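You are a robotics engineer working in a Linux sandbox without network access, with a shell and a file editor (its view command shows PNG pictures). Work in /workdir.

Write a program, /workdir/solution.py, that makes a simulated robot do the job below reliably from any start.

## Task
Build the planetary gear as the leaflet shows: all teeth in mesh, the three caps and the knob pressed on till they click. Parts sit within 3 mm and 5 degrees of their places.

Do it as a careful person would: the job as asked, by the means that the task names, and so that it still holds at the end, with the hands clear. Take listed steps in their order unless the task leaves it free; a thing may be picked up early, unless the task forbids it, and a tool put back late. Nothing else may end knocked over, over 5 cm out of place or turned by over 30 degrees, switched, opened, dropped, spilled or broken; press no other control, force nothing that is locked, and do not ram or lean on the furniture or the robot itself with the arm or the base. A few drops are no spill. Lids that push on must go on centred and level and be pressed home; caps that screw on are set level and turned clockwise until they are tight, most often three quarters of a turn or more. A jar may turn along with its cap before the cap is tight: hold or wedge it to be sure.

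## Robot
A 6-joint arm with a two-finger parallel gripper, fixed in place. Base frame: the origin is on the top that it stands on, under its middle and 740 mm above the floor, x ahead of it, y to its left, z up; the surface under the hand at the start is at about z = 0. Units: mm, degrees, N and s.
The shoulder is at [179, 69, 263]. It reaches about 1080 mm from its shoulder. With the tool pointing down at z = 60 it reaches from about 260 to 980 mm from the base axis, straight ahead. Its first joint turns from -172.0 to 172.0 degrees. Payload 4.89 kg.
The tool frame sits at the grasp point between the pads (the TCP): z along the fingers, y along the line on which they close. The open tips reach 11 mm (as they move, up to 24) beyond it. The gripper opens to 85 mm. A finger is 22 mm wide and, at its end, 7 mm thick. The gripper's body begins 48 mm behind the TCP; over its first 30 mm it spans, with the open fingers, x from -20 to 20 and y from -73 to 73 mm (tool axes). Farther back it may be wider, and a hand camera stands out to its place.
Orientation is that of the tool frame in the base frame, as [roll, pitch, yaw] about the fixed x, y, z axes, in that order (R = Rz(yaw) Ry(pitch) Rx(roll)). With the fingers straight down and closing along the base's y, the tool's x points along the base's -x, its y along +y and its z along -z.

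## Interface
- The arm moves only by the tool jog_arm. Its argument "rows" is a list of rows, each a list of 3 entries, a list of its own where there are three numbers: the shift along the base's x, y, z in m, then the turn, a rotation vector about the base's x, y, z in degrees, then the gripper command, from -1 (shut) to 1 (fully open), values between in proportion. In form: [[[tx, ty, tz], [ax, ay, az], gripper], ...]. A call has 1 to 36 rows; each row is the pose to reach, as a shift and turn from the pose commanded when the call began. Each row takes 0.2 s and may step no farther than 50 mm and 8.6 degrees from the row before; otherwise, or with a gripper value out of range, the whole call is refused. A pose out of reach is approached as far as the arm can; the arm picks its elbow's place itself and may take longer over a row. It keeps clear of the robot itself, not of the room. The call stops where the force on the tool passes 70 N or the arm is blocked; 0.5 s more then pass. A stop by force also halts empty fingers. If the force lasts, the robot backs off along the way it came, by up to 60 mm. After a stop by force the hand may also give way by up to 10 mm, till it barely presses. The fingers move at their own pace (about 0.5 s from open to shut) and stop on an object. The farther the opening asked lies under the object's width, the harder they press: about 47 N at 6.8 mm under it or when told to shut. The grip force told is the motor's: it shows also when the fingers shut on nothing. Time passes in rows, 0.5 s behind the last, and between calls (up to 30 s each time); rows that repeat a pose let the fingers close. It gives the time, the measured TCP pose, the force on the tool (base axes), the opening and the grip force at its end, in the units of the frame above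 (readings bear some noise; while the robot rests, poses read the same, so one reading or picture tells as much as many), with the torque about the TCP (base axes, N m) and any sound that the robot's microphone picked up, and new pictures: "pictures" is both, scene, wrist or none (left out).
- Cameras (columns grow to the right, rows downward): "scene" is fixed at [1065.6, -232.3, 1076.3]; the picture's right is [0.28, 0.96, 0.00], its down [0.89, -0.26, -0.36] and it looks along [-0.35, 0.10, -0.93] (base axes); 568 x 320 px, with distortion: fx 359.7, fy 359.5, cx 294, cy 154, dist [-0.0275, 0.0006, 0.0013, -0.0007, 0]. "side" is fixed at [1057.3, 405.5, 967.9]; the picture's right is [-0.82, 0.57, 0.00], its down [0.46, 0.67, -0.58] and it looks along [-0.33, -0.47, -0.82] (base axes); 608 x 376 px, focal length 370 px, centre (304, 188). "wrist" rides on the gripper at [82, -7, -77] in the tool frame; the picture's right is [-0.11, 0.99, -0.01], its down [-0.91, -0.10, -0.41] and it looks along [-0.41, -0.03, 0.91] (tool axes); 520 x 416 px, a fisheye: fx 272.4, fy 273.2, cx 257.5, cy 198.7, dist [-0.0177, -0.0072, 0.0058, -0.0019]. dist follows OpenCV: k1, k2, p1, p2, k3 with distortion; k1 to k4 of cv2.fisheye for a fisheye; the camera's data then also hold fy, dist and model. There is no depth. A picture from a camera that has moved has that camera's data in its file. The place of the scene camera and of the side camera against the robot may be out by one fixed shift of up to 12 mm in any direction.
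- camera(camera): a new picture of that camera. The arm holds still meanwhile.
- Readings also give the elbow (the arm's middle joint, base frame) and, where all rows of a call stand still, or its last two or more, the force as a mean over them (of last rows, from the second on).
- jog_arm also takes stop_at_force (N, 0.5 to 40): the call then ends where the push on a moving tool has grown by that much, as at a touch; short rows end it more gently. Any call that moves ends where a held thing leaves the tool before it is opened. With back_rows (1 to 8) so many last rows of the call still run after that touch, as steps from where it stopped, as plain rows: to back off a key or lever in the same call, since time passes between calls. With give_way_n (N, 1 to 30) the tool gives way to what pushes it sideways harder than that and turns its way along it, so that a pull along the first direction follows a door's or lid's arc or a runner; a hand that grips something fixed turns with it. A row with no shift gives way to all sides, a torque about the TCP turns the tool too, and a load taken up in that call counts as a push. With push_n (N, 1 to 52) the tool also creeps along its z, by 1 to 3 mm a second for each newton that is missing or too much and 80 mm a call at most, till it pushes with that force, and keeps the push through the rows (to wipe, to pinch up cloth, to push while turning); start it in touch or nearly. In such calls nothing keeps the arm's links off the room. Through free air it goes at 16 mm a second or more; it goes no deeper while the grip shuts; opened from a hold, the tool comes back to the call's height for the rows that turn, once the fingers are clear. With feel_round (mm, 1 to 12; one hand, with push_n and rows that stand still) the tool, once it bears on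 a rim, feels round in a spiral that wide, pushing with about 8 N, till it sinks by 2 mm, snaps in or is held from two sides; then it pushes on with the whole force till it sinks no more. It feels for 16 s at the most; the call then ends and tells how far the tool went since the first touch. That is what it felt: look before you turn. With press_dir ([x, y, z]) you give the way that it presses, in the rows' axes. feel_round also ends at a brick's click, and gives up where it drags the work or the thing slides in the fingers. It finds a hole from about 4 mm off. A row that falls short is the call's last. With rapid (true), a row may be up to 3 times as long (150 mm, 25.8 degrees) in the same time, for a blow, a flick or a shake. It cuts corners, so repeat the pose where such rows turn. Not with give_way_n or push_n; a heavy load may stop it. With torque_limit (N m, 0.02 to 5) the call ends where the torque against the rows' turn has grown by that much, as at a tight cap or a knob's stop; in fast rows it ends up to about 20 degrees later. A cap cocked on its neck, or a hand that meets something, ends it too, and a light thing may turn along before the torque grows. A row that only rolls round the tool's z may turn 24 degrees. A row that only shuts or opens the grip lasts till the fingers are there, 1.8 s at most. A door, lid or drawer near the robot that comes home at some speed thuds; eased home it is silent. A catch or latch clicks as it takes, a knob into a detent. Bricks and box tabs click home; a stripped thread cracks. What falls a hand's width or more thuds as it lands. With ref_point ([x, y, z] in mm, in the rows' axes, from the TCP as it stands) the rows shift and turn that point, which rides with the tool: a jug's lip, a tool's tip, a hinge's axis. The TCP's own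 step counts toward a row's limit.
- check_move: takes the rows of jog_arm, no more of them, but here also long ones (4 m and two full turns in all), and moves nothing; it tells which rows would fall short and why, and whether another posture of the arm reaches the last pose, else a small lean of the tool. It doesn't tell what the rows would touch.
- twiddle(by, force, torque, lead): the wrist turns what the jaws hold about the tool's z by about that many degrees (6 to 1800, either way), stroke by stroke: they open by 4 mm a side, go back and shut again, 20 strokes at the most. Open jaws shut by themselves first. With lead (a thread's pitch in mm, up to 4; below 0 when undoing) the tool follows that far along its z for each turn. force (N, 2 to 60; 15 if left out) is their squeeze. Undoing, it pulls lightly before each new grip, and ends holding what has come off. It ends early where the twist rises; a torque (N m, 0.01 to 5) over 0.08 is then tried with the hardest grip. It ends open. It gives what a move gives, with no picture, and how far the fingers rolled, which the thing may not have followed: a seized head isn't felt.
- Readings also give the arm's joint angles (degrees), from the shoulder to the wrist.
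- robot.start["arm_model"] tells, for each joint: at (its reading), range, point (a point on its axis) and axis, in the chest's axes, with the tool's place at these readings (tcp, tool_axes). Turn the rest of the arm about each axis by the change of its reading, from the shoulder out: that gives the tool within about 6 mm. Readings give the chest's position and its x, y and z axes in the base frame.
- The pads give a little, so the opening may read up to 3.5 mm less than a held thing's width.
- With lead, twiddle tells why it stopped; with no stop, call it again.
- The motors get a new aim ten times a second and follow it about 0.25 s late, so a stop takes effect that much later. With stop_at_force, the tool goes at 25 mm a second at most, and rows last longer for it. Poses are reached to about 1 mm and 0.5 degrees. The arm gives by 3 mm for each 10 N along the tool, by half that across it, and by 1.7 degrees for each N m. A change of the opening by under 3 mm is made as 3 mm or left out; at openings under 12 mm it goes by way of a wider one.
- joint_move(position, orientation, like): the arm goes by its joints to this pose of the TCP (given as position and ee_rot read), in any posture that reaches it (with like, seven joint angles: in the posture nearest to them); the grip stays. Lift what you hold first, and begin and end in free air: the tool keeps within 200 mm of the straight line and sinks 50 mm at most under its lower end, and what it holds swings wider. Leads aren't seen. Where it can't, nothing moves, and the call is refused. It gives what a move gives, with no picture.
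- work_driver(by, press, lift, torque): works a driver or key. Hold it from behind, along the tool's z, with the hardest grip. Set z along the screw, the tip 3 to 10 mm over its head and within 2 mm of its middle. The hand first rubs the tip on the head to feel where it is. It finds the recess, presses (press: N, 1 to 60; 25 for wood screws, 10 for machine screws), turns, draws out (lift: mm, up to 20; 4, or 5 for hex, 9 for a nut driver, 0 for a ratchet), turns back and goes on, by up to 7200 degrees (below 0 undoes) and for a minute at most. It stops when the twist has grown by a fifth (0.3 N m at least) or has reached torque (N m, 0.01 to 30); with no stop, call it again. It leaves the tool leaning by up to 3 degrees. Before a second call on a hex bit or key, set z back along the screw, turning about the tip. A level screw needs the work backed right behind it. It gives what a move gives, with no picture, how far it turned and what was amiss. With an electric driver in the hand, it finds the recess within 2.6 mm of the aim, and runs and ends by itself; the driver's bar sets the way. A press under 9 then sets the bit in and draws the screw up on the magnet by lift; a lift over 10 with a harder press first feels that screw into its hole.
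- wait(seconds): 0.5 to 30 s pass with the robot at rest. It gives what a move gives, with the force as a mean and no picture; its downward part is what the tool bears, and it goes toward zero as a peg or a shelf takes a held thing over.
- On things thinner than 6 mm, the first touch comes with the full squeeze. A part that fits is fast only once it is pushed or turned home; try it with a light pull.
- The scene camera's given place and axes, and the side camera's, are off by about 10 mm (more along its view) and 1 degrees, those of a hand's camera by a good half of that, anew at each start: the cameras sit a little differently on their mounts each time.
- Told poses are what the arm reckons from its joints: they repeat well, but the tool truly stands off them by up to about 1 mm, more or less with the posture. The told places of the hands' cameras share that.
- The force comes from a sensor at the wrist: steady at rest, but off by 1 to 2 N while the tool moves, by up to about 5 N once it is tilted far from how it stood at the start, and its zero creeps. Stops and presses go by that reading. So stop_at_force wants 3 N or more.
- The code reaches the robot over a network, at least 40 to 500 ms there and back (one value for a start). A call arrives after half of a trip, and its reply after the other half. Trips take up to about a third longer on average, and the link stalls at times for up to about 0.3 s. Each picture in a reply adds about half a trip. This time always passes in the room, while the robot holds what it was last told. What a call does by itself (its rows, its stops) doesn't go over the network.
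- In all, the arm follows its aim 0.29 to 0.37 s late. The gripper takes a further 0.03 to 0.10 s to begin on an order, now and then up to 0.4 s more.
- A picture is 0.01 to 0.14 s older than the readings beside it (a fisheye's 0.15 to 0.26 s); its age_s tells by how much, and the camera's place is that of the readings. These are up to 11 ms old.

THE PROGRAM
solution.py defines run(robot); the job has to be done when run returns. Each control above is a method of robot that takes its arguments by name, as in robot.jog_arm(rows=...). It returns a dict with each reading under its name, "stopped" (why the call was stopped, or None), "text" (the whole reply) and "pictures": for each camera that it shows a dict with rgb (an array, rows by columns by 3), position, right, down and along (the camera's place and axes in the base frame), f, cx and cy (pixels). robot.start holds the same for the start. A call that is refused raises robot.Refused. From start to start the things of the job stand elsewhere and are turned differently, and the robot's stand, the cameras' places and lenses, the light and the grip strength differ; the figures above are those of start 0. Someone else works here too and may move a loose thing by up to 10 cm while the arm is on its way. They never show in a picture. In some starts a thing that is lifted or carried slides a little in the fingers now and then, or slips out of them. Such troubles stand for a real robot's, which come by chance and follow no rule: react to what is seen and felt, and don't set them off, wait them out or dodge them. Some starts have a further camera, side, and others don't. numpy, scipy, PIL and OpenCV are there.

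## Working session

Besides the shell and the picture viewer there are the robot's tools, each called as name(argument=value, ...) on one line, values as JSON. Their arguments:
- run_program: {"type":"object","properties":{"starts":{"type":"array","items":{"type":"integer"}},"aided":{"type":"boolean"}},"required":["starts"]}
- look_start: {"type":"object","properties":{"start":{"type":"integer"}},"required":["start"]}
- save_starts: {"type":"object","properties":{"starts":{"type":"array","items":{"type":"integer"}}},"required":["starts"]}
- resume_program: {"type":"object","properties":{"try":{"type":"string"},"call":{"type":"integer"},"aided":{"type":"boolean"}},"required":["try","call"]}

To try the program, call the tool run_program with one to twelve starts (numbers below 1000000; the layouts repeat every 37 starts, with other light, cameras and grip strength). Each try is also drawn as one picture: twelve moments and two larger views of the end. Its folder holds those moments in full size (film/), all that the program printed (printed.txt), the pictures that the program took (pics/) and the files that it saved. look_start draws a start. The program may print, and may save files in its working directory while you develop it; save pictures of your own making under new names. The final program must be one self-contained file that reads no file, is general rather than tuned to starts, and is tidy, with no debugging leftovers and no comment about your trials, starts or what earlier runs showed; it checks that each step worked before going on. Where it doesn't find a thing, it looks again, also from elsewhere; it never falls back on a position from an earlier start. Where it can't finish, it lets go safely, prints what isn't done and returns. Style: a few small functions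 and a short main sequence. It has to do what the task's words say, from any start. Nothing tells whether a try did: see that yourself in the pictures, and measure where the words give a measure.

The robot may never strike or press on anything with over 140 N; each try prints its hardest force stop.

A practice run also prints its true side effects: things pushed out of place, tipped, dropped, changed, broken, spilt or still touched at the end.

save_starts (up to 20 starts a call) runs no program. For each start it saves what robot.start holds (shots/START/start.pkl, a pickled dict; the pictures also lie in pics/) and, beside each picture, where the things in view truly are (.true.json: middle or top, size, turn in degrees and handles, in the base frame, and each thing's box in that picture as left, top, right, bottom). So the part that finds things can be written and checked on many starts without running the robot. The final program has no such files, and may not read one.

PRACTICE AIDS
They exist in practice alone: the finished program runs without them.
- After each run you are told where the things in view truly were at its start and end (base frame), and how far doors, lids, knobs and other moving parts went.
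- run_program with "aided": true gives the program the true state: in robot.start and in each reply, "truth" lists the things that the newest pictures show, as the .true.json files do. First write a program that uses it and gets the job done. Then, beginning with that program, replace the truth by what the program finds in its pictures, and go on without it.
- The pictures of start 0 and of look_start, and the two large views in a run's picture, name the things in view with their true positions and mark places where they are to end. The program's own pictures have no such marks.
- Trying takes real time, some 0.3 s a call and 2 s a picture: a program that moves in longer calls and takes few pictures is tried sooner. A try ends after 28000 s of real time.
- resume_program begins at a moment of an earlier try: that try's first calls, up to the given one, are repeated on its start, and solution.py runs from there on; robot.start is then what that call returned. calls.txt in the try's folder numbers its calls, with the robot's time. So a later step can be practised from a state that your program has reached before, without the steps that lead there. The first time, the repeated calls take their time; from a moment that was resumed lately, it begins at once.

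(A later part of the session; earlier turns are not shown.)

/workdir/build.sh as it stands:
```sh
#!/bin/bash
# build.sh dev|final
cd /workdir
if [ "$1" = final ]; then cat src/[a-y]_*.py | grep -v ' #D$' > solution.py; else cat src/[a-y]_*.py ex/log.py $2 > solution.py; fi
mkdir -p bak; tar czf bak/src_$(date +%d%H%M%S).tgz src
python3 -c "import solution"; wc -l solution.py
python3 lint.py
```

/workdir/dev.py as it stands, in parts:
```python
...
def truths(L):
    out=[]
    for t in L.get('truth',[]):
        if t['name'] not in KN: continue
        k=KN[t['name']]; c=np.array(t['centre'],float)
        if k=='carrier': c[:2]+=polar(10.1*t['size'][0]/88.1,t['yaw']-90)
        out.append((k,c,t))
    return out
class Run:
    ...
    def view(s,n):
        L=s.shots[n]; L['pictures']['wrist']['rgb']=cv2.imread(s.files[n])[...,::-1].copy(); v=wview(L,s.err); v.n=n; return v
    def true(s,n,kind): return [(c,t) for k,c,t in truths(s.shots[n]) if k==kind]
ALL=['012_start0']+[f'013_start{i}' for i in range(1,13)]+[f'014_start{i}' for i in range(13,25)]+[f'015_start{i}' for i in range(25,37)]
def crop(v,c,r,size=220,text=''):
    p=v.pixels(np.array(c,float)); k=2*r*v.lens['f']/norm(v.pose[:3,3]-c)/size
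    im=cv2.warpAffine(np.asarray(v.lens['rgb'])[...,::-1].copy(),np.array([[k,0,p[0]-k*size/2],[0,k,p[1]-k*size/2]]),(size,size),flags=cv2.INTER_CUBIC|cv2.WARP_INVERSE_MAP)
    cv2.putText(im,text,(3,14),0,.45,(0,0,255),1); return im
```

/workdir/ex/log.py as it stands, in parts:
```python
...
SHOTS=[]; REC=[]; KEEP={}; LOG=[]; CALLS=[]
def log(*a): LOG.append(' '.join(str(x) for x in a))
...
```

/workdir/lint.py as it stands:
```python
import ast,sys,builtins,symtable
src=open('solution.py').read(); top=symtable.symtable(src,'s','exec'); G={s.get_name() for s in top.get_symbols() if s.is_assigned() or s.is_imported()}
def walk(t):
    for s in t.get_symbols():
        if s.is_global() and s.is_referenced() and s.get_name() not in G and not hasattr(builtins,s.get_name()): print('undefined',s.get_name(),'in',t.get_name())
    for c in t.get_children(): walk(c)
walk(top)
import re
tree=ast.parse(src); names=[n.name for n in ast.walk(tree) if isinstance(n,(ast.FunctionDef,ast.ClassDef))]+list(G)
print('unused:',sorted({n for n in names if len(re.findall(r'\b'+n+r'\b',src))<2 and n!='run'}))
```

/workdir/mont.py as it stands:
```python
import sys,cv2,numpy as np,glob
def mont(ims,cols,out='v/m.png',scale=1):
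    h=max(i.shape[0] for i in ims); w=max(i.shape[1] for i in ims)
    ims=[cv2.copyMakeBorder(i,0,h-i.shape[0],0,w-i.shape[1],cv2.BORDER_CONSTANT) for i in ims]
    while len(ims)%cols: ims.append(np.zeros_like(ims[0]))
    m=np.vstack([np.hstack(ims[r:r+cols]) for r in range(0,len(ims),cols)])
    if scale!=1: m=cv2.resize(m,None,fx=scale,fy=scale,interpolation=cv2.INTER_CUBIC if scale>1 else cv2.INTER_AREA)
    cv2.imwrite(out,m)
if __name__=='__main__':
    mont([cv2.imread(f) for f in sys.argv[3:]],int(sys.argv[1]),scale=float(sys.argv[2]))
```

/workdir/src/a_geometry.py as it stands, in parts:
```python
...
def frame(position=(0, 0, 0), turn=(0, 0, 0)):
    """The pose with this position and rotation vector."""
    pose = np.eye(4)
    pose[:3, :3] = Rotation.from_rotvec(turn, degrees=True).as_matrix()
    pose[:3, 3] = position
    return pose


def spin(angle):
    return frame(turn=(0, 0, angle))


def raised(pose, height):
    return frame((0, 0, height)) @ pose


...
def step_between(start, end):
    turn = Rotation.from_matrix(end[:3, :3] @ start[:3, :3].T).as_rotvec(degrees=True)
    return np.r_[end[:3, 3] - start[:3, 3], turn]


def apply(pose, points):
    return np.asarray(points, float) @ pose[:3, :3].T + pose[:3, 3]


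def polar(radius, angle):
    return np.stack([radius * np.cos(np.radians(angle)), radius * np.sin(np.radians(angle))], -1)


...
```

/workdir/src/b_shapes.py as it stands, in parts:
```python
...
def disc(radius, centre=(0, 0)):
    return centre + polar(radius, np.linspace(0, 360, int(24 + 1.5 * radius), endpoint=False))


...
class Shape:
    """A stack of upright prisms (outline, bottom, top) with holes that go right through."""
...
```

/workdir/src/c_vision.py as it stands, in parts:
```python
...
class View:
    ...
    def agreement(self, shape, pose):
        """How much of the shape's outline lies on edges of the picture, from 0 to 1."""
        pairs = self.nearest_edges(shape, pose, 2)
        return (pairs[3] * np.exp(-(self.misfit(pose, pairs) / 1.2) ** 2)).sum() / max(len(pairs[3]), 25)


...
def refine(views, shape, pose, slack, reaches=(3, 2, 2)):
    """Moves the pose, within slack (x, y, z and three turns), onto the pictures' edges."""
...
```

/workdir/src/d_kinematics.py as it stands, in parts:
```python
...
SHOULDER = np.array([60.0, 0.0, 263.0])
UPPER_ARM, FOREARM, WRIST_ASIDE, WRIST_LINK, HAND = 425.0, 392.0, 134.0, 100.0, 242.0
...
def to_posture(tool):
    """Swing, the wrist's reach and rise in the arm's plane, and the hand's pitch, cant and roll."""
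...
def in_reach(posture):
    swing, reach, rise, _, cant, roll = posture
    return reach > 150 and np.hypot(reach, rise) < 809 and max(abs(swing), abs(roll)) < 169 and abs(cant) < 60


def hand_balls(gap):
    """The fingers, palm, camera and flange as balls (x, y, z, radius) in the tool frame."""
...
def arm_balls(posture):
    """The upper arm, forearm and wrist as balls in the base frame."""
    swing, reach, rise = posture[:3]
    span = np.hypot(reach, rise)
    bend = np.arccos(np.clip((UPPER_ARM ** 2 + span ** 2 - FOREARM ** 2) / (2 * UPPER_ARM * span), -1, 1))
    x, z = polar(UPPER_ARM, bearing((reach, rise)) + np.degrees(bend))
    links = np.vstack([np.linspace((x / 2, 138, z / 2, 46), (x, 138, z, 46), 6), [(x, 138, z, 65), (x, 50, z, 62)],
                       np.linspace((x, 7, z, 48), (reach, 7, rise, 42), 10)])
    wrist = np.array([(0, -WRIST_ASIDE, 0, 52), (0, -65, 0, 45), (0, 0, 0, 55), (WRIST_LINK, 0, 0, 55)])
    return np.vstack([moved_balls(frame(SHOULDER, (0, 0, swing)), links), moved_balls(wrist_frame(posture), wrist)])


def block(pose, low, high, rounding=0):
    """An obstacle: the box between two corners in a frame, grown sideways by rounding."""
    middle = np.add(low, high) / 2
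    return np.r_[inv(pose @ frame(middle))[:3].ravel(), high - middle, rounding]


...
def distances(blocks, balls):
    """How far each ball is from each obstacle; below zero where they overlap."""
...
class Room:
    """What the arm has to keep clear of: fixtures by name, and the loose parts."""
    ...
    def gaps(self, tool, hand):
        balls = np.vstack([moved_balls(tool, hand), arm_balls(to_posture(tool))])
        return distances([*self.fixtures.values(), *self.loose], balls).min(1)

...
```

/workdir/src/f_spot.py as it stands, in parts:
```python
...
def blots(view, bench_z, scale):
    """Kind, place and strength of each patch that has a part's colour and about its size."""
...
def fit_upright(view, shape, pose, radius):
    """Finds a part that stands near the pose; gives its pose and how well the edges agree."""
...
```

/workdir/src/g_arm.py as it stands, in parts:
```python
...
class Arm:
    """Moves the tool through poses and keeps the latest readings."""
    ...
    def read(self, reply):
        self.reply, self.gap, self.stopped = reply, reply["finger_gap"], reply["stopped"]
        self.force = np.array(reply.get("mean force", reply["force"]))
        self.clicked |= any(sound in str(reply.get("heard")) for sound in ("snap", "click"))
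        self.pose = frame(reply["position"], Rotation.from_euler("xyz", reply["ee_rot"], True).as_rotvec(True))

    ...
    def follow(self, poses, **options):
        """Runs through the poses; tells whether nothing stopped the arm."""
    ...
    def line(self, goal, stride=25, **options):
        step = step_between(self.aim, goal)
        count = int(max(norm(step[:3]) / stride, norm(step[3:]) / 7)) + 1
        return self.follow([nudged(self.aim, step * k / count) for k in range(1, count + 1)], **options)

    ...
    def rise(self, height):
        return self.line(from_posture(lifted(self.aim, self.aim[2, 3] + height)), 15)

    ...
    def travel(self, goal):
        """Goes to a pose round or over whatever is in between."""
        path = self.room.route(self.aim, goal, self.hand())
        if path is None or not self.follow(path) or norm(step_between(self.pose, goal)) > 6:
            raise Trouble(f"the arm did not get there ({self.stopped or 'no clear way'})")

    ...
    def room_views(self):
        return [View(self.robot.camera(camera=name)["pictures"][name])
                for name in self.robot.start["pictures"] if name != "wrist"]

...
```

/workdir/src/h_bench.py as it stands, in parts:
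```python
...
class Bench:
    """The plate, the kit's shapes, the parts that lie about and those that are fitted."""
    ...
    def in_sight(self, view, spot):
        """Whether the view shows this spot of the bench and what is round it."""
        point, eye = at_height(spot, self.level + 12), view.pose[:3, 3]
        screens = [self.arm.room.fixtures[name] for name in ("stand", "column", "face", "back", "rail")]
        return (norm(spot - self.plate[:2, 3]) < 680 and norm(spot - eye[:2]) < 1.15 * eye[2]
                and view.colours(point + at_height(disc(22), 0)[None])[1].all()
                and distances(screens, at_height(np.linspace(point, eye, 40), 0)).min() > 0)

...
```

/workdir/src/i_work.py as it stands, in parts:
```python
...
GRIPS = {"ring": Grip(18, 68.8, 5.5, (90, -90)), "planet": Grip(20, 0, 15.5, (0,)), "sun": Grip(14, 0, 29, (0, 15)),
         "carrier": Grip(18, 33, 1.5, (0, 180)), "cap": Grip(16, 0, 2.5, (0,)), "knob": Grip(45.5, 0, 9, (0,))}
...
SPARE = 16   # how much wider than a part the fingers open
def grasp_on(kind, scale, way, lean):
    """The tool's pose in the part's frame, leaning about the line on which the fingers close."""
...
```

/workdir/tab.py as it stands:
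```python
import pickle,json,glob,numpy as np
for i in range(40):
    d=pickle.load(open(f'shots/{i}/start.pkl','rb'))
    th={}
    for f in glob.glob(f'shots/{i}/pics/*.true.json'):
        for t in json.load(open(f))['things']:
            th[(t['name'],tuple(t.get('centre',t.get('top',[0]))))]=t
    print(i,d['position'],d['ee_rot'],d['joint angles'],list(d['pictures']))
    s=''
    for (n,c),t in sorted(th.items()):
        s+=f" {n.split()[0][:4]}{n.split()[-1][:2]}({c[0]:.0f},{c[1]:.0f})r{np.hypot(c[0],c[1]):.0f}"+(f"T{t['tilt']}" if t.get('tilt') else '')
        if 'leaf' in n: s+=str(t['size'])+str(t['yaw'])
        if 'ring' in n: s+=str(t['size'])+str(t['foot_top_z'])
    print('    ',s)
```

View /workdir/v/m.png

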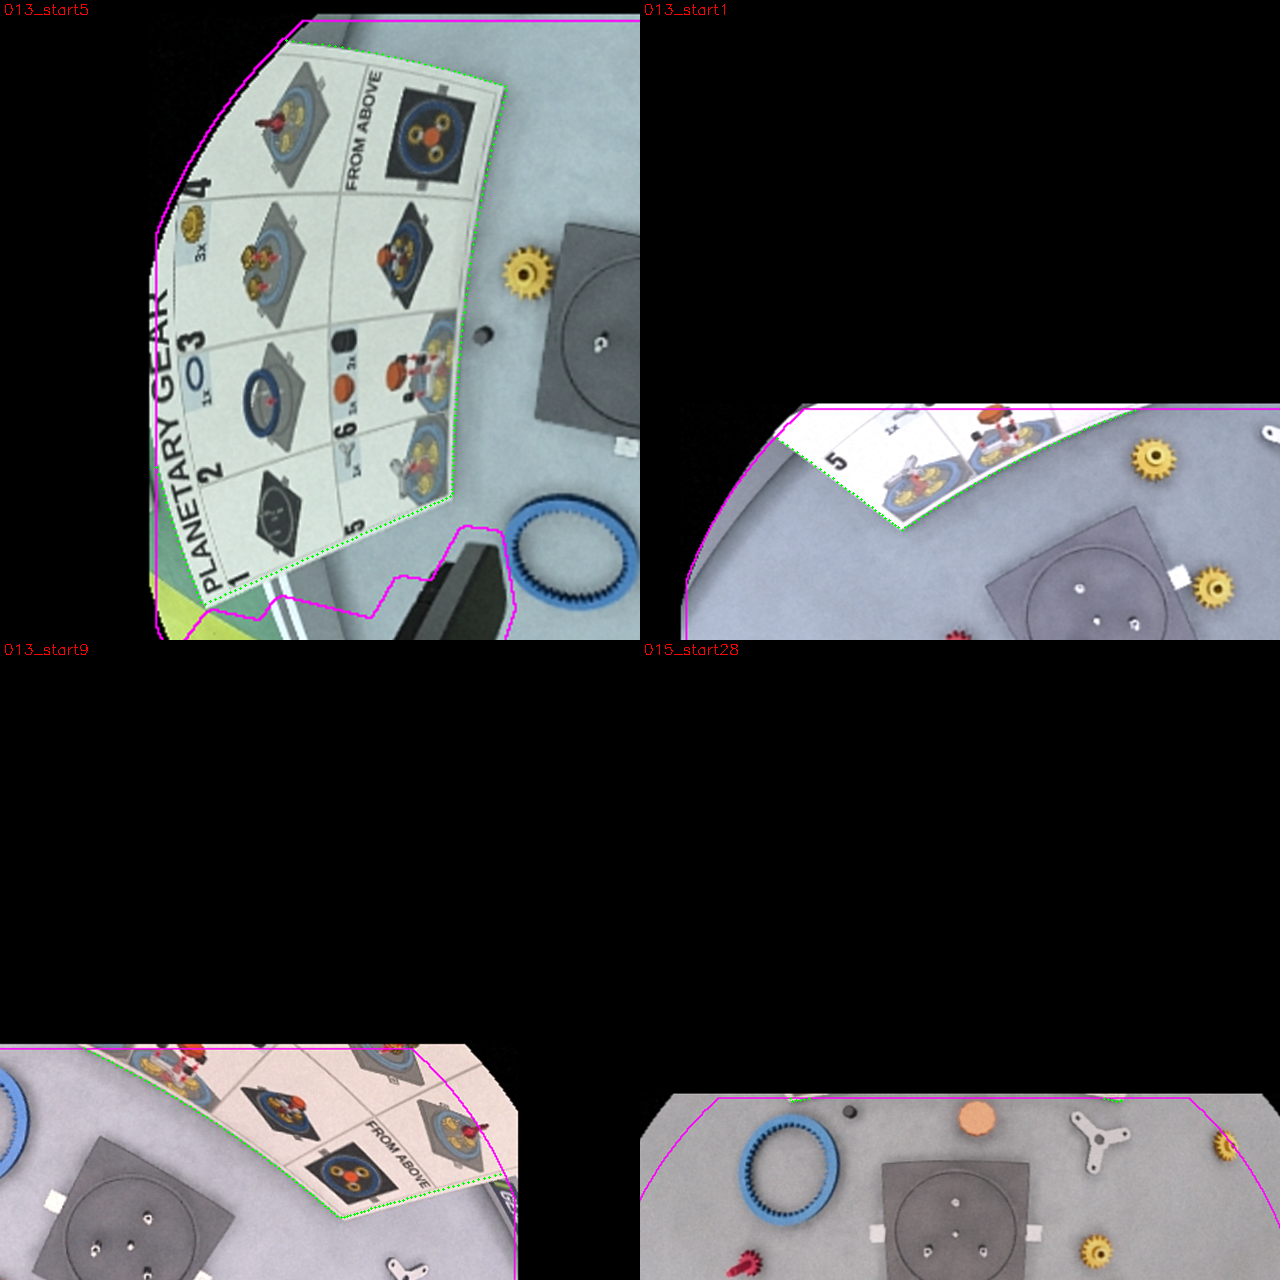

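```bash
cd /workdir && python3 - <<'E'
import re
p='src/d_kinematics.py'; s=open(p).read()
s=s.replace("""    links = np.vstack([np.linspace((x / 2, 138, z / 2, 46), (x, 138, z, 46), 6), [(x, 138, z, 65), (x, 50, z, 62)],
                       np.linspace((x, 7, z, 48), (reach, 7, rise, 42), 10)])
    wrist = np.array([(0, -WRIST_ASIDE, 0, 52), (0, -65, 0, 45), (0, 0, 0, 55), (WRIST_LINK, 0, 0, 55)])""",
"""    links = np.vstack([np.linspace((x / 2, 138, z / 2, 51), (x, 138, z, 51), 8),
                       np.linspace((x, 150, z, 59), (x, 20, z, 59), 5),
                       np.linspace((x, 7, z, 44), (reach, 7, rise, 40), 14)])
    wrist = np.array([(0, -WRIST_ASIDE, 0, 52), (0, -65, 0, 45), (0, 0, 0, 55), (WRIST_LINK, 0, 0, 55)])""")
open(p,'w').write(s)
E
cat > t15.py <<'E'
from dev import *
def trueroom(R,m=4):
    t=[t for n in range(len(R.shots)) for c,t in R.true(n,'leaflet')][0]; w=t['size'][0]
    L=frame(t['centre'],(0,0,t['yaw']+90))@frame((-t['size'][1]/2,0,-t['size'][2]/2))
    room=Room(); room.fixtures.update(R.fixtures); half=w/2+m; depth=.46*w
    room.fixtures.update(face=block(L@frame(turn=(0,-60,0)),(0,-half,-m-3),(.729*w+m,half,m)),back=block(L,(.3*w,-half,0),(depth,half,.45*w)),rail=block(L,(depth-10,-2000,-50),(2000,2000,90)))
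    return room,L
if __name__=='__main__':
  for name,kind,xy in (('013_start1','knob',(910,557)),('014_start15','planet',(830,688)),('014_start15','knob',(931,525)),('015_start34','cap',(962,-410)),('014_start18','planet',(901,568)),('015_start25','cap',(704,752)),('013_start8','knob',(822,640)),('013_start5','cap',(618,-389)),('013_start11','cap',(612,-358)),('015_start28','cap',(563,152))):
    R=Run(name); room,L=trueroom(R); pose=frame((*xy,R.level)); w=GRIPS[kind].width*R.scale
    print(name,kind,'dist',norm(xy-SHOULDER[:2]).round(),'leaf',apply(inv(L),(*xy,0))[:2].round())
    for lean in (0,16,-16,24,-24,32,-32,40,-40,48,-48,56,-56):
        best=[]
        for yaw in range(0,360,5):
            tool=pose@spin(yaw)@grasp_on(kind,R.scale,0,lean); P=to_posture(tool)
            if np.hypot(*P[1:3])<812 and abs(P[5])<169:
                g=room.gaps(tool,hand_balls(w+SPARE)); g[3]+=10; best.append((g.min(),list(room.fixtures)[g.argmin()],np.hypot(*P[1:3]).round(),P[3:].round()))
        if best: print('   ',lean,sum(b[0]>0 for b in best),*max(best,key=lambda b:b[0]))
E
python3 t15.py | cut -c1-120
```

```text
013_start1 knob dist 1016.0 leaf [-316. -338.]
    32 1 1.153590445616885 face 792.0 [ 31.   9. 166.]
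    -32 2 1.1890118616486802 face 791.0 [32.  6. -9.]
    40 4 13.804481617511087 face 774.0 [ 39.  11. 167.]
    -40 8 13.804481617511016 face 774.0 [ 39.  11. -13.]
    48 4 9.531486002008762 face 763.0 [ 47.  13. 168.]
    -48 8 8.541434196309012 bench 762.0 [47.  9. -8.]
    56 0 -8.035534920853749 face 761.0 [ 53.  20. 166.]
    -56 0 -9.77898884366411 bench 760.0 [56.  5. -3.]
014_start15 planet dist 1033.0 leaf [-275. -530.]
    32 0 -20.270779158419707 face 806.0 [ 31.   9. 165.]
    -32 0 -18.356135385987443 face 806.0 [ 31.   6. -10.]
    40 2 4.873897078802649 face 787.0 [ 38.  12. 166.]
    -40 5 5.855224562836753 face 787.0 [ 39.   8. -10.]
    48 2 5.14906377861459 face 775.0 [ 46.  14. 167.]
    -48 5 5.886814528835501 face 775.0 [47. 10. -9.]
    56 0 -9.001611576497048 face 771.0 [ 54.  16. 169.]
    -56 0 -8.370848958175614 face 770.0 [55. 11. -8.]
014_start15 knob dist 1017.0 leaf [-381. -371.]
    32 4 7.699200331421395 face 792.0 [ 31.   7. 169.]
    -32 7 7.699200331421338 face 792.0 [ 31.   7. -11.]
    40 6 20.483743864326684 face 775.0 [ 38.  12. 165.]
    -40 11 20.875463436939924 face 774.0 [ 39.   9. -11.]
    48 5 17.058116575265643 face 764.0 [ 46.  15. 166.]
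    -48 10 8.73027205731077 bench 768.0 [48. -3.  3.]
    56 2 1.8777289959740813 face 760.0 [ 54.  17. 168.]
    -56 0 -9.552984619197787 bench 764.0 [56. -4.  2.]
015_start34 cap dist 991.0 leaf [-497.  195.]
    24 0 -24.504477469414883 face 789.0 [ 23.   5. 168.]
    -24 0 -24.504477469414883 face 789.0 [ 23.   5. -12.]
    32 0 -13.652243970650396 face 765.0 [ 31.   7. 168.]
    -32 0 -13.652243970650396 face 765.0 [ 31.   7. -12.]
    40 0 -11.58341381283956 face 747.0 [ 39.   9. 169.]
    -40 0 -11.58341381283956 face 747.0 [ 39.   9. -11.]
    48 0 -15.801438262813264 face 736.0 [ 46.  16. 165.]
    -48 0 -15.663654619344939 face 735.0 [ 47.  11. -10.]
    56 0 -24.830618843037666 face 733.0 [ 54.  18. 167.]
    -56 0 -24.622355180298673 face 732.0 [55. 13. -9.]
014_start18 planet dist 1015.0 leaf [-441. -350.]
    32 0 -6.24523824896248 face 788.0 [ 31.   8. 167.]
    -32 0 -5.105376536504437 face 788.0 [32.  2. -3.]
    40 2 2.855136816084851 face 769.0 [ 39.  10. 167.]
    -40 5 3.874327585975486 face 770.0 [40.  3. -3.]
    48 0 -0.692929822422137 face 757.0 [ 47.  12. 169.]
    -48 3 0.507993976000428 face 758.0 [48.  3. -3.]
    56 0 -14.77828828735911 face 754.0 [ 54.  19. 166.]
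    -56 0 -11.774969367957404 face 753.0 [56.  4. -3.]
015_start25 cap dist 990.0 leaf [-235. -345.]
    24 10 14.794470259533512 bench 798.0 [  23.   -7. -163.]
    -24 14 14.794470259533512 bench 798.0 [23. -7. 17.]
    32 14 14.874534802734132 bench 788.0 [  28.  -16. -153.]
    -32 18 14.874534802734132 bench 788.0 [ 28. -16.  27.]
    40 15 14.850702494794547 bench 784.0 [  34.  -23. -150.]
    -40 20 14.850702494794547 bench 784.0 [ 34. -23.  30.]
    48 14 14.72343720447995 bench 736.0 [ 47.  12. 169.]
    -48 19 3.8264038747346945 bench 779.0 [ 41. -28.  28.]
    56 8 14.495216005904155 bench 734.0 [ 54.  19. 166.]
    -56 0 -14.772685238288261 bench 771.0 [ 51. -27.  20.]
013_start8 knob dist 995.0 leaf [-241. -423.]
    24 8 23.378117899063213 face 794.0 [ 23.   6. 167.]
    -24 12 23.465383370371242 face 794.0 [24.  3. -8.]
    32 13 23.982689673456463 bench 784.0 [  30.  -10. -163.]
    -32 17 23.982689673456463 bench 784.0 [ 30. -10.  17.]
    40 13 23.753228967486763 bench 764.0 [  39.   -9. -169.]
    -40 17 23.753228967486763 bench 764.0 [39. -9. 11.]
    48 9 23.38294722288282 bench 746.0 [ 44.  20. 160.]
    -48 15 8.797138615038051 bench 755.0 [ 47. -11.  10.]
    56 7 20.963286387760334 plate 740.0 [ 54.  18. 167.]
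    -56 0 -9.471561703865746 bench 754.0 [ 55. -13.   9.]
013_start5 cap dist 680.0 leaf [-25.  22.]
    0 19 10.409016271556956 face 567.0 [ 0. -0. 39.]
    16 46 14.00372267600278 face 616.0 [-13.   9.  34.]
    -16 33 9.98552147033729 face 527.0 [ 12. -11.  42.]
    24 31 10.989753777286296 face 512.0 [  17.  -17. -138.]
    -24 33 10.989753777286296 face 512.0 [ 17. -17.  42.]
    32 29 12.902708323960326 face 502.0 [  23.  -23. -138.]
    -32 33 12.902708323960326 face 502.0 [ 23. -23.  42.]
    40 27 14.795208723744338 bench 497.0 [  29.  -29. -138.]
    -40 16 5.219821473592788 face 604.0 [ -6. -40. 100.]
    48 26 14.66976520597916 bench 509.0 [  31.  -39. -134.]
    -48 7 3.789084504217783 bench 666.0 [-24. -43. 123.]
    56 26 14.443610600739959 bench 519.0 [  37.  -46. -137.]
    -56 0 -14.810624741108796 bench 450.0 [ 33.  48. -48.]
013_start11 cap dist 658.0 leaf [-44.  53.]
    0 55 13.986586958706624 bench 544.0 [  0.   0. -45.]
    16 68 14.641917051967852 bench 603.0 [-11. -11. -44.]
    -16 49 14.641917051967852 bench 489.0 [ 11.  12. -48.]
    24 68 14.823867345336197 bench 628.0 [-17. -18. -45.]
    -24 46 14.823867345336197 bench 465.0 [ 15.  19. -49.]
    32 54 14.903310444022537 bench 442.0 [  31.   -7. -169.]
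    -32 43 14.903310444022537 bench 641.0 [-20. -26. 130.]
    40 39 14.8787000784761 bench 679.0 [-29. -29. -41.]
    -40 22 14.8787000784761 bench 668.0 [-27. -31. 134.]
    48 35 14.750515261468365 bench 709.0 [-37. -33. -36.]
    -48 16 3.8451522306447146 bench 423.0 [ 29.  40. -49.]
    56 32 14.52125096465437 bench 724.0 [-43. -40. -34.]
    -56 0 -14.75361141640255 bench 424.0 [ 34.  47. -47.]
015_start28 cap dist 525.0 leaf [-29. 129.]
    0 49 13.311850340794809 face 408.0 [  -0.    0. -168.]
    16 40 12.465548960547324 face 476.0 [-16.   3.  10.]
    -16 34 11.294259698616827 face 473.0 [ -15.    4. -166.]
    24 37 14.598764484294065 bench 516.0 [-24.   2.   5.]
    -24 31 12.296665124236938 face 509.0 [ -23.    6. -167.]
    32 35 14.68296174012923 bench 558.0 [-32.   1.   1.]
    -32 29 14.192943197158172 face 545.0 [ -31.    7. -169.]
    40 35 14.664303648758022 bench 596.0 [-40.   1.   1.]
    -40 21 14.664303648757993 bench 574.0 [ -39.   11. -167.]
    48 33 14.543153368705674 bench 632.0 [-48.   1.   1.]
    -48 15 3.7002175103294803 bench 434.0 [ -28.   41. -129.]
    56 31 14.321868952367055 bench 667.0 [-56.   1.   1.]
    -56 0 -14.900822998157139 bench 364.0 [ -20.   54. -114.]
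```

```bash
cd /workdir && python3 tab.py | awk 'NR<=6 || NR>74' | cut -c1-420; grep -n "cap" runs/014_start21/log.txt | tail -12 | cut -c1-220; grep -B2 -A6 "STEP.*cap" runs/014_start18/log.txt | tail -12 | cut -c1-220
```

```text
0 [453.0, -408.4, 329.8] [-179.9, 0.0, -179.9] [-59.8, 10.0, 0.0, 96.3, 106.4, 90.0, -59.8] ['scene', 'wrist', 'side']
      axleca(571,-173)r597 axleca(645,-206)r677 axleca(818,-100)r824 drivkn(524,62)r528 planca(606,334)r692 plange(665,136)r679 plange(748,91)r754 plange(748,312)r810 ringge(602,-367)r705[149.0, 149.0, 13.0][0.0, 13.0] sunge(839,28)r839
1 [356.2, 435.6, 302.2] [180.0, 0.0, -179.9] [41.0, 5.9, 0.0, 105.3, 111.2, 90.0, 40.9] ['scene', 'wrist', 'side']
      axleca(761,51)r763 axleca(872,54)r874 axleca(899,239)r930 drivkn(910,557)r1067 gearle(461,272)r535[414.0, 190.0, 262.0]83.0 planca(674,509)r845 plange(626,331)r708 plange(783,319)r845 plange(805,622)r1017 ringge(683,-172)r704[153.0, 153.0, 14.0][-7.0, 7.0] sunge(686,33)r687
2 [460.7, 145.0, 320.8] [-180.0, 0.0, 180.0] [1.5, -9.4, 0.0, 117.1, 107.8, 90.0, 1.5] ['scene', 'wrist', 'side']
      axleca(233,-228)r326 axleca(665,-204)r696 axleca(855,-155)r869 drivkn(540,-345)r641 planca(341,-6)r341 plange(82,-249)r262 plange(336,-147)r367 plange(931,-199)r952 ringge(766,-301)r823[147.0, 147.0, 13.0][-6.0, 7.0] sunge(538,-48)r540
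37 [482.9, -38.7, 345.4] [-179.9, 0.0, -179.9] [-23.6, -10.6, 0.0, 114.3, 103.8, 90.0, -23.7] ['scene', 'wrist', 'side']
      axleca(571,-173)r597 axleca(645,-206)r677 axleca(818,-100)r824 drivkn(524,62)r528 gearle(365,20)r366[452.0, 207.0, 285.0]84.0 planca(606,334)r692 plange(665,136)r679 plange(748,91)r754 plange(748,312)r810 ringge(602,-367)r705[149.0, 149.0, 13.0][0.0, 13.0] sunge(839,28)r839
38 [532.1, -320.9, 329.4] [180.0, 0.0, 180.0] [-47.8, 10.6, 0.0, 95.6, 106.2, 90.0, -47.8] ['scene', 'wrist', 'side']
      axleca(761,51)r763 axleca(872,54)r874 axleca(899,239)r930 drivkn(910,557)r1067 planca(674,509)r845 plange(626,331)r708 plange(783,319)r845 plange(805,622)r1017 ringge(683,-172)r704[153.0, 153.0, 14.0][-7.0, 7.0] sunge(686,32)r687
39 [341.4, -432.0, 253.3] [179.9, -0.1, 180.0] [-72.0, 7.4, 0.0, 111.4, 118.7, 90.0, -72.0] ['scene', 'wrist', 'side']
      axleca(233,-228)r326 axleca(665,-204)r696 axleca(855,-155)r869 drivkn(540,-345)r641 gearle(561,-509)r757[419.0, 192.0, 264.0]173.0 planca(341,-6)r341 plange(82,-249)r262 plange(336,-147)r367 plange(931,-199)r952 ringge(766,-301)r823[147.0, 147.0, 13.0][-6.0, 7.0] sunge(538,-48)r540
69:  loose 34 carrier(668,543)1.7 cap(680,701)1.8 knob(760,126)1.7 cap(784,-35)1.8 cap(835,215)1.7
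79:STEP Step(kind='cap', axle=0, height=37, entry=11) 254.8
80:  loose 39 cap(835,214)1.8 cap(680,701)1.8 knob(760,126)1.7 cap(784,-35)1.8
83:  part cap 39 40 (835.58,213.77,-9.76) yaw 147.6 tilt 0.0 0.77 0.62 TRUE-EST [0.42 0.23 0.76] yaw 162.0 tilt 0
95:STEP Step(kind='cap', axle=120, height=37, entry=11) 297.9
96:  loose 44 cap(783,-35)2.1 cap(680,701)1.8 knob(760,126)1.7
99:  part cap 44 45 (783.14,-34.91,-9.00) yaw -30.0 tilt 0.0 0.77 0.62 TRUE-EST [-0.14 -0.09  0.  ] yaw 162.0 tilt 0
113:STEP Step(kind='cap', axle=240, height=37, entry=11) 344.1
114:  loose 49 cap(680,701)2.0 knob(760,126)1.7
117:  part cap 49 50 (680.04,700.62,-8.54) yaw -103.0 tilt 0.0 0.77 0.42 TRUE-EST [-0.04 -0.62 -0.46] yaw 110.0 tilt 0
118:TROUBLE the cap has moved 353.0 None
121:  loose 52 knob(760,126)1.7 cap(680,701)2.0
  grasp cost 189.7 [ -8.2  468.6  -23.48  -3.82  31.8   82.78]
  oblique-top [-0.06  0.01 -0.04]
  part cap 79 80 (646.62,186.41,-1.11) yaw -89.4 tilt 0.0 0.4 0.31 TRUE-EST [-0.62  0.59 -0.89] yaw -90.0 tilt 0
TROUBLE the fingers met something beside the cap 673.2 None
  seated 81 [-0.61  1.33 -0.  ] 0.19 TRUE-EST [ -0.12 -69.41  -0.57] yaw -167.0 tilt 0
STEP Step(kind='cap', axle=240, height=37, entry=11) 683.4
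  loose 82 knob(615,153)1.9 cap(646,186)1.0
  loose 83 knob(616,154)1.4 cap(647,187)0.6
  grasp cost 194.0 [ -8.15 469.35 -23.33  -3.9   31.79  82.62]
  oblique-top [ 0.38 -0.21  0.23]
  part cap 83 84 (646.80,187.24,-1.40) yaw -79.7 tilt 0.0 0.36 0.31 TRUE-EST [-0.8  -0.24 -0.6 ] yaw -90.0 tilt 0
TROUBLE the fingers met something beside the cap 701.8 None
```

```bash
cd /workdir && cat > t12.py <<'E'
from dev import *
R=Run('014_start18'); ims=[crop(R.view(n),(646,187,6),70,400,str(n)) for n in (2,3,4,5,79,80)]
R=Run('014_start21'); ims+=[crop(R.view(n),(680,700,0),40,400,str(n)) for n in (49,50)]+[crop(R.view(51),(716,312,40),40,400,'51')]
mont(ims,3)
E
python3 t12.py
```

```text
(no output)
```

View /workdir/v/m.png

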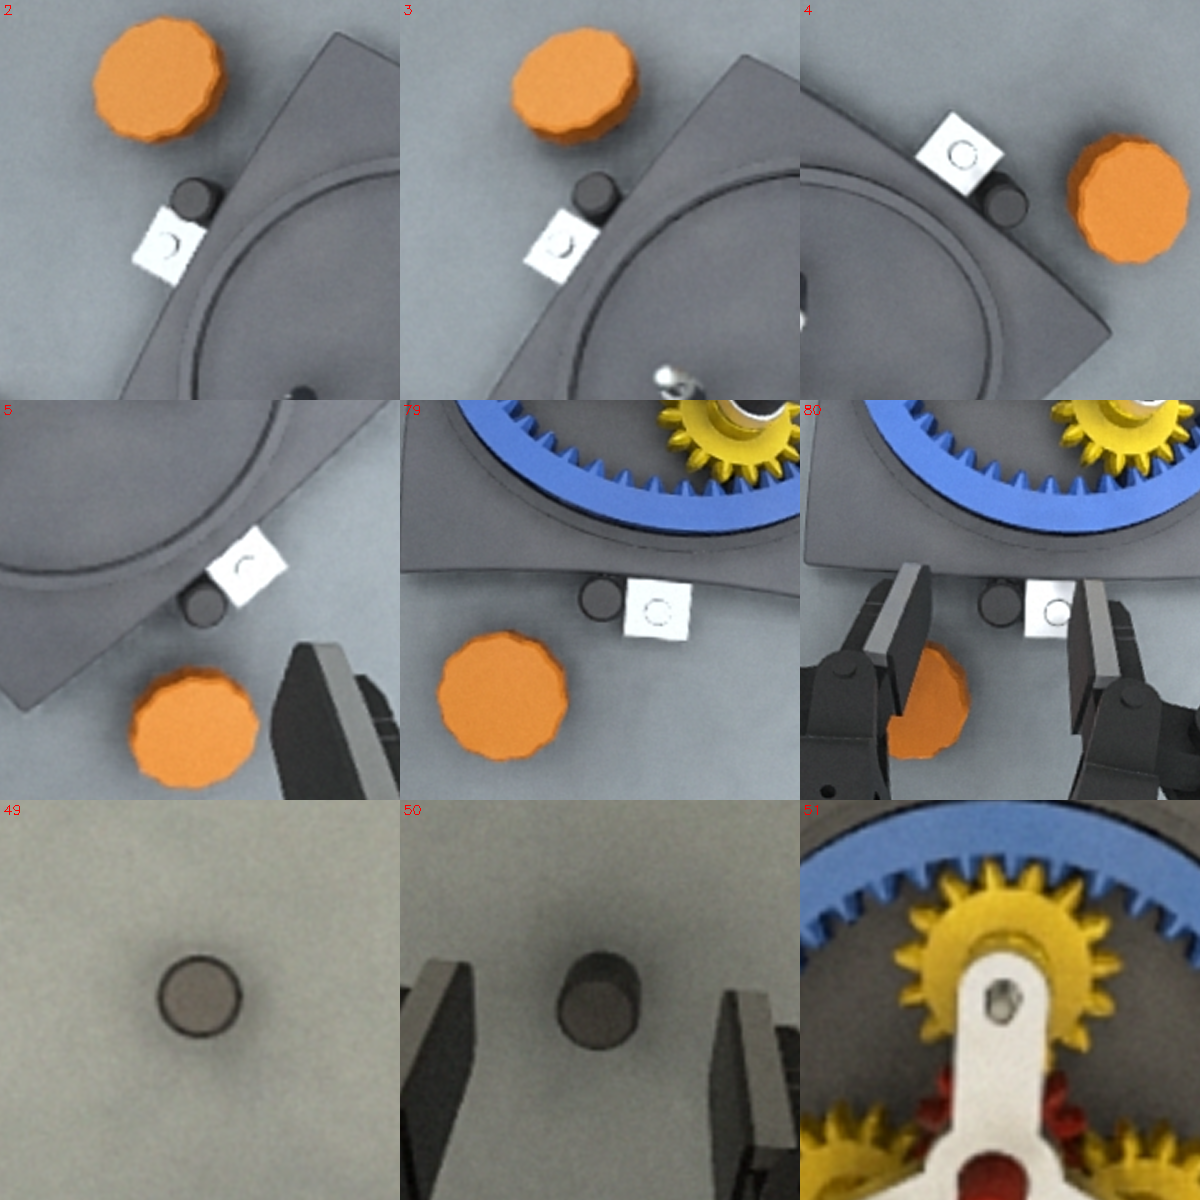

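```bash
cd /workdir && cat > t12.py <<'E'
from dev import *
for name in ('014_start18','013_start11','013_start3','012_start0'):
    R=Run(name); V=[R.view(n) for n in range(2,7)]
    for side in (1,-1):
        best=[]
        for h in (9,10,11):
          for z in (2,5,8):
            sh=Shape(R.scale,90,[(polar(h*2**.5,np.arange(45,360,90)),0,0)])
            p=R.plate@frame((0,side*105*R.scale,R.level-R.plate[2,3]+z)); p=refine(V,sh,p,(3,3,3,0,0,0))
            best.append((np.mean([v.agreement(sh,p) for v in V]),h,(inv(R.plate)@p)[:2,3]/R.scale,(p[2,3]-R.level)/R.scale))
        b=max(best,key=lambda b:b[0]); best=[]
        for r in (3.5,4,4.5):
          for z in (4,6,8):
            sh=Shape(R.scale,90,[(disc(r),0,0)],spacing=.5)
            p=R.plate@frame((0,side*105*R.scale,R.level-R.plate[2,3]+z)); p=refine(V,sh,p,(3,3,3,0,0,0))
            best.append((np.mean([v.agreement(sh,p) for v in V]),r,(inv(R.plate)@p)[:2,3]/R.scale,(p[2,3]-R.level)/R.scale))
        print(name,b,max(best,key=lambda b:b[0]))
E
python3 t12.py | sed 's/np.float64//g;s/array//g;s/\([0-9]\.[0-9][0-9]\)[0-9]*/\1/g'
cat > ex/e7.py <<'E'
def _run(robot):
    arm=Arm(robot); bench=Bench(arm); KEEP['bench']=bench
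    t=[t for L in SHOTS for t in L['truth'] if t['name']=='gear leaflet'][0]; w=t['size'][0]
    L=frame(t['centre'],(0,0,t['yaw']+90))@frame((-t['size'][1]/2,0,-t['size'][2]/2))
    face=block(L@frame(turn=(0,-60,0)),(0,-w/2,-3),(.729*w,w/2,0))
    arm.room.fixtures.update(face=face,back=block(L,(.3*w,-w/2,0),(.46*w,w/2,.4*w)))
    pose=frame((962,-410,bench.level)); opts=[pose@spin(y)@grasp_on('cap',bench.scale,0,-36) for y in range(0,360,5)]
    gap=lambda tool: distances([face],arm_balls(to_posture(tool)))[0]
    tool=max((o for o in opts if in_reach(to_posture(o))),key=lambda o:gap(o).min())
    arm.travel(raised(tool,60))
    for h in list(range(40,-1,-8)):
        arm.line(raised(tool,h),3); arm.follow([arm.aim]*3)
        print(h,gap(arm.pose).min().round(1),gap(arm.pose).argmin(),step_between(raised(tool,h),arm.pose),arm.force,arm.stopped)
    for d in (5,10,15,20,25,30):
        g=frame((*polar(d,-24),0))@tool
        arm.line(g,2); arm.follow([arm.aim]*3)
        print('out',d,gap(arm.pose).min().round(1),gap(arm.pose).argmin(),step_between(g,arm.pose),arm.force,arm.stopped)
        if arm.stopped or norm(step_between(g,arm.pose))>2.5: break
    arm.room_views(); arm.rise(60)
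E
./build.sh dev ex/e7.py
```

```text
014_start18 ((0.48), 10, ([  1.28, 106.3 ]), (4.54)) ((0.33), 4.5, ([  0.07, 106.11]), (3.27))
014_start18 ((0.47), 9, ([  -2.6, -107.1]), (3.73)) ((0.31), 3.5, ([  -0.02, -106.55]), (5.65))
013_start11 ((0.43), 9, ([  3.  , 103.79]), (9.57)) ((0.23), 3.5, ([  0.15, 105.67]), (0.53))
013_start11 ((0.43), 10, ([   1.44, -104.77]), (7.84)) ((0.26), 3.5, ([  -0.56, -106.85]), (4.08))
013_start3 ((0.41), 9, ([ -2.15, 104.46]), (8.40)) ((0.30), 4.5, ([  0.2 , 105.74]), (3.97))
013_start3 ((0.44), 9, ([  -2.34, -106.97]), (3.71)) ((0.37), 4.5, ([   0.25, -105.87]), (3.69))
012_start0 ((0.47), 11, ([ -0.09, 105.78]), (3.45)) ((0.35), 4.5, ([  0.6 , 105.29]), (5.24))
012_start0 ((0.43), 11, ([  -0.07, -105.71]), (3.34)) ((0.35), 3.5, ([  -0.17, -106.84]), (6.14))
1181 solution.py
unused: ['__getattr__']
```

run_program(starts=[34], aided=true)

```text
start 34: the program ran to its end; ended at 98 s after 55 calls; force stops 0; side effects: none; picture: runs/016_start34/film.png
truly, at the start (base frame, mm): ring gear middle [618.0, -437.0, 4.0], turned -79.0 degrees; planet gear middle [642.0, 1.0, 10.0], turned 146.0 degrees; planet gear middle [915.0, -20.0, 10.0], turned 137.0 degrees; planet gear middle [597.0, -60.0, 10.0], turned -60.0 degrees; sun gear middle [526.0, -242.0, 31.0], turned -35.0 degrees; planet carrier middle [693.0, 192.0, 2.0], turned 63.0 degrees; axle cap middle [770.0, -118.0, 5.0], turned 103.0 degrees; axle cap middle [962.0, -410.0, 5.0], turned 136.0 degrees; axle cap middle [807.0, -427.0, 5.0], turned -100.0 degrees; drive knob middle [773.0, 129.0, 9.0], turned -55.0 degrees; gear leaflet middle [372.0, -194.0, 135.0], turned 88.0 degrees
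truly, at the end (base frame, mm): ring gear middle [618.0, -437.0, 4.0], turned -79.0 degrees; planet gear middle [642.0, 1.0, 10.0], turned 146.0 degrees; planet gear middle [915.0, -20.0, 10.0], turned 137.0 degrees; planet gear middle [597.0, -60.0, 10.0], turned -60.0 degrees; sun gear middle [526.0, -242.0, 31.0], turned -35.0 degrees; planet carrier middle [693.0, 192.0, 2.0], turned 63.0 degrees; axle cap middle [770.0, -118.0, 5.0], turned 103.0 degrees; axle cap middle [962.0, -410.0, 5.0], turned 136.0 degrees; axle cap middle [807.0, -427.0, 5.0], turned -100.0 degrees; drive knob middle [773.0, 129.0, 9.0], turned -55.0 degrees
40 6.5 0 [ 0.18 -0.07 -0.35  0.34 -0.02  0.13] [0.1  0.43 1.44] None
32 4.0 0 [ 0.08  0.13 -0.35 -0.08  0.24  0.08] [0.01 0.18 2.06] None
24 1.8 0 [-0.52 -0.27  0.45 -0.41 -0.17 -0.44] [0.03 0.34 1.89] None
16 -1.3 0 [ 0.08  0.53 -0.05  0.19  0.04 -0.08] [-0.2   0.32  1.64] None
8 -4.2 0 [-0.12 -0.37 -0.05  0.19  0.04 -0.08] [-0.04  0.25  1.72] None
0 -6.8 0 [-0.22 -0.07  0.25  0.01 -0.22  0.26] [0.15 0.1  1.67] None
out 5 -9.8 0 [ 0.21 -0.53  1.35 -0.03 -0.31  0.26] [-0.2   0.53  1.31] None
out 10 -12.7 0 [ 0.15  0.2   1.95 -0.24  0.3  -0.23] [-0.48  0.39  1.18] None
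out 15 -16.7 0 [ 0.78  0.33  1.15  0.04 -0.12 -0.24] [-0.3   0.1   1.61] None
out 20 -20.0 0 [ 0.11 -0.73  1.55  0.04 -0.12  0.16] [-0.4   0.45  1.45] None
out 25 -19.5 0 [-1.56 -0.2   9.35 -0.28 -0.54  0.14] [-0.04  0.24  0.69] None
```

```bash
cd /workdir && ls runs/016_start34/pics | tail -8; python3 mont.py 2 1.1 runs/016_start34/pics/000_side.png $(ls runs/016_start34/pics/*side.png | tail -1) runs/016_start34/pics/000_scene.png $(ls runs/016_start34/pics/*scene.png | tail -1)
```

```text
033_wrist.json
033_wrist.png
038_wrist.json
038_wrist.png
068_scene.json
068_scene.png
069_side.json
069_side.png
```

View /workdir/v/m.png

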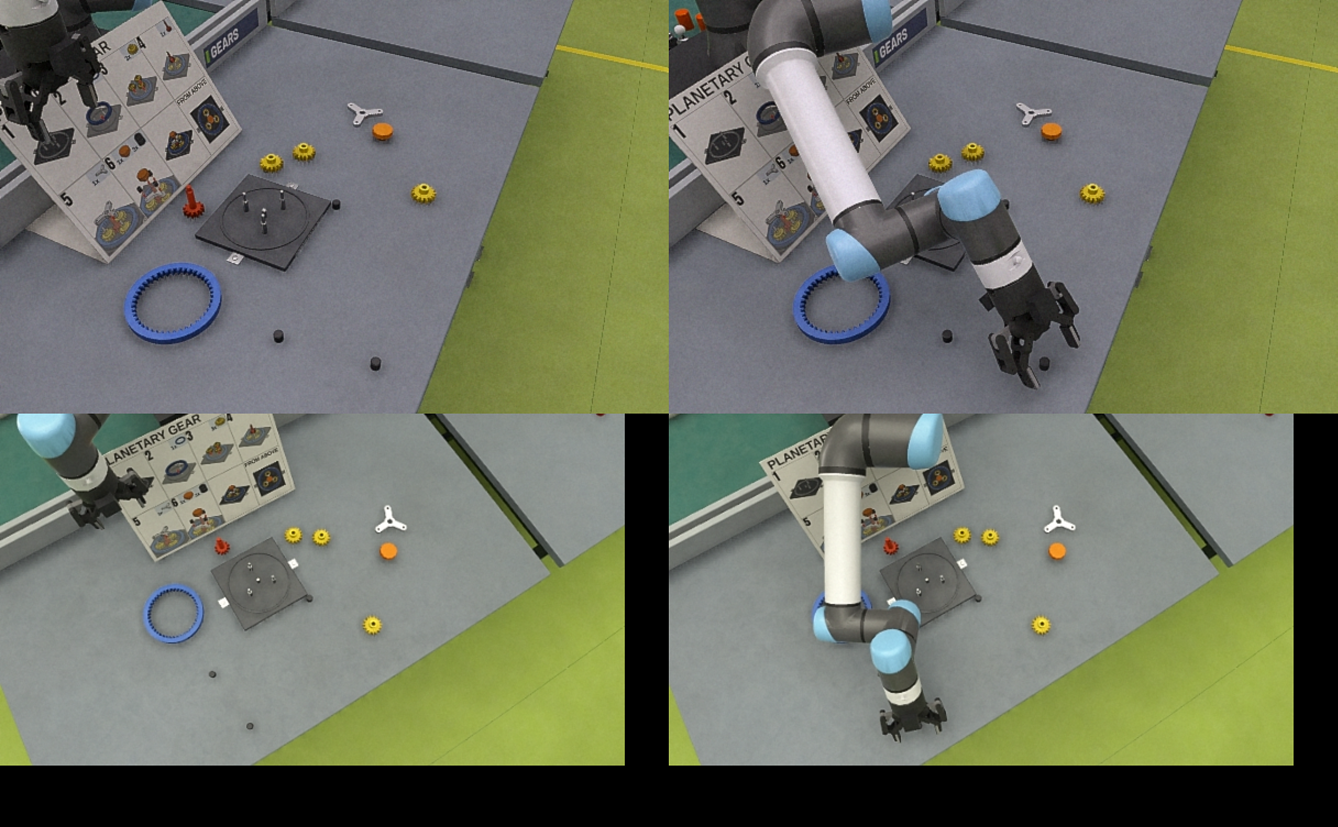

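```bash
cd /workdir && cat > t16.py <<'E'
from dev import *
from multiprocessing import Pool
from t15 import trueroom
class A: pass
def mkbench(R):
    b=Bench.__new__(Bench); b.arm=A(); b.arm.room,b.leaflet=trueroom(R); b.plate,b.level,b.scale,b.shapes=R.plate,R.level,R.scale,R.shapes; return b
def one(name):
    R=Run(name); b=mkbench(R); out=[]
    ns=[int(l.split()[1]) for l in open(R.d+'/log.txt') if l.startswith('  loose') or l.startswith('  seated')][:45]
    for n in ns:
        v=R.view(n)
        for kind,spot,s in blots(v,R.level,R.scale):
            if not b.in_sight(v,spot): continue
            pose,m=fit_upright(v,R.shapes[kind],frame((*spot,R.level)),14)
            T=[(norm(c[:2]-spot),k,t['tilt'],c[2]-t['size'][2]/2-R.level) for k,c,t in truths(R.shots[n]) if k==kind] or [(999,'',0,0)]
            out.append((name,n,kind,spot,s,m,apply(inv(R.plate),(*spot,0))[:2]/R.scale,min(T),v.pose[2,3],apply(inv(b.leaflet),(*spot,0))[:2]))
    return out
if __name__=='__main__':
    pickle.dump(sum(Pool(2).map(one,ALL),[]),open('v/blots.pkl','wb'))
E
time python3 t16.py; cat > t17.py <<'E'
import pickle,numpy as np
np.set_printoptions(suppress=True,precision=2,linewidth=170)
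B=pickle.load(open('v/blots.pkl','rb')); print(len({b[:2] for b in B}),'views')
q=lambda x:np.percentile(x,(0,5,50,95,100)) if len(x) else ''
for kind in ('ring','planet','sun','knob','carrier','cap'):
    K=[b for b in B if b[2]==kind]
    on=lambda b:np.abs(b[6]).max()<97; tab=lambda b:abs(b[6][0])<16 and 90<abs(b[6][1])<122
    for lab,f in (('true up',lambda b:not on(b) and b[7][0]<20 and b[7][2]<20),('true toppled',lambda b:not on(b) and b[7][0]<20 and b[7][2]>20),('false off',lambda b:not on(b) and not tab(b) and b[7][0]>=20),('false tab',lambda b:tab(b) and b[7][0]>=20),('on near',lambda b:on(b) and b[7][0]<25),('on false',lambda b:on(b) and b[7][0]>=25)):
        S=[b for b in K if f(b)]
        if S: print(f'{kind:8}{lab:13}{len(S):5}',q([b[4] for b in S]),q([b[5] for b in S]))
E
python3 t17.py
```

```text
Still running in the background as job /tmp/bash_jobs.1000/810b9f1fbe5b (pid 4400).
```

```bash
cat /tmp/bash_jobs.1000/810b9f1fbe5b/stdout /tmp/bash_jobs.1000/810b9f1fbe5b/stderr
```

```text
1080 views
ring    true up        114 [0.78 0.89 0.96 0.98 0.98] [0.17 0.29 0.36 0.4  0.42]
ring    on near        591 [0.34 0.54 0.74 0.91 0.93] [0.09 0.1  0.13 0.23 0.31]
planet  true up        409 [0.49 0.74 0.92 0.98 1.  ] [0.17 0.21 0.3  0.42 0.45]
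planet  false off       34 [0.3  0.3  0.43 0.78 0.93] [0.03 0.05 0.07 0.11 0.11]
planet  on near       1351 [0.3  0.38 0.67 0.95 0.99] [0.08 0.13 0.19 0.24 0.3 ]
planet  on false         1 [0.43 0.43 0.43 0.43 0.43] [0.09 0.09 0.09 0.09 0.09]
sun     true up        179 [0.58 0.68 0.87 0.97 0.99] [0.14 0.23 0.31 0.4  0.42]
sun     false off       17 [0.3  0.3  0.38 0.59 0.63] [0.03 0.03 0.07 0.12 0.15]
sun     on near        270 [0.3  0.33 0.51 0.94 0.98] [0.05 0.08 0.13 0.24 0.28]
sun     on false        85 [0.4  0.46 0.58 0.71 0.77] [0.06 0.07 0.11 0.14 0.15]
knob    true up        332 [0.47 0.66 0.93 0.99 1.  ] [0.32 0.38 0.46 0.57 0.62]
knob    false off       41 [0.3  0.31 0.36 0.58 0.7 ] [0.11 0.12 0.18 0.32 0.35]
knob    on near          1 [0.38 0.38 0.38 0.38 0.38] [0.11 0.11 0.11 0.11 0.11]
knob    on false       220 [0.3  0.3  0.39 0.52 0.59] [0.   0.09 0.14 0.21 0.29]
carrier true up        149 [0.5  0.61 0.75 0.81 0.84] [0.43 0.54 0.62 0.74 0.75]
carrier false off     1221 [0.3  0.31 0.42 0.72 0.95] [0.   0.03 0.07 0.13 0.19]
carrier false tab      841 [0.3  0.32 0.43 0.64 0.85] [0.06 0.07 0.1  0.14 0.21]
carrier on near        204 [0.36 0.53 0.63 0.72 0.75] [0.1  0.12 0.23 0.33 0.35]
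carrier on false       200 [0.3  0.32 0.49 0.67 0.72] [0.04 0.08 0.12 0.25 0.32]
cap     true up        850 [0.45 0.75 0.94 0.97 0.98] [0.29 0.45 0.61 0.79 0.83]
cap     true toppled    47 [0.92 0.93 0.95 0.97 0.97] [0.21 0.23 0.32 0.51 0.58]
cap     false off     2258 [0.3  0.31 0.42 0.68 0.84] [0.   0.06 0.13 0.31 0.55]
cap     false tab       42 [0.3  0.31 0.43 0.57 0.61] [0.08 0.12 0.23 0.31 0.34]
cap     on near        277 [0.3  0.32 0.55 0.87 0.93] [0.05 0.15 0.24 0.47 0.54]
cap     on false      9227 [0.3  0.33 0.6  0.82 0.96] [0.   0.07 0.13 0.23 0.58]

real	18m13.353s
user	33m2.839s
sys	0m11.281s
```

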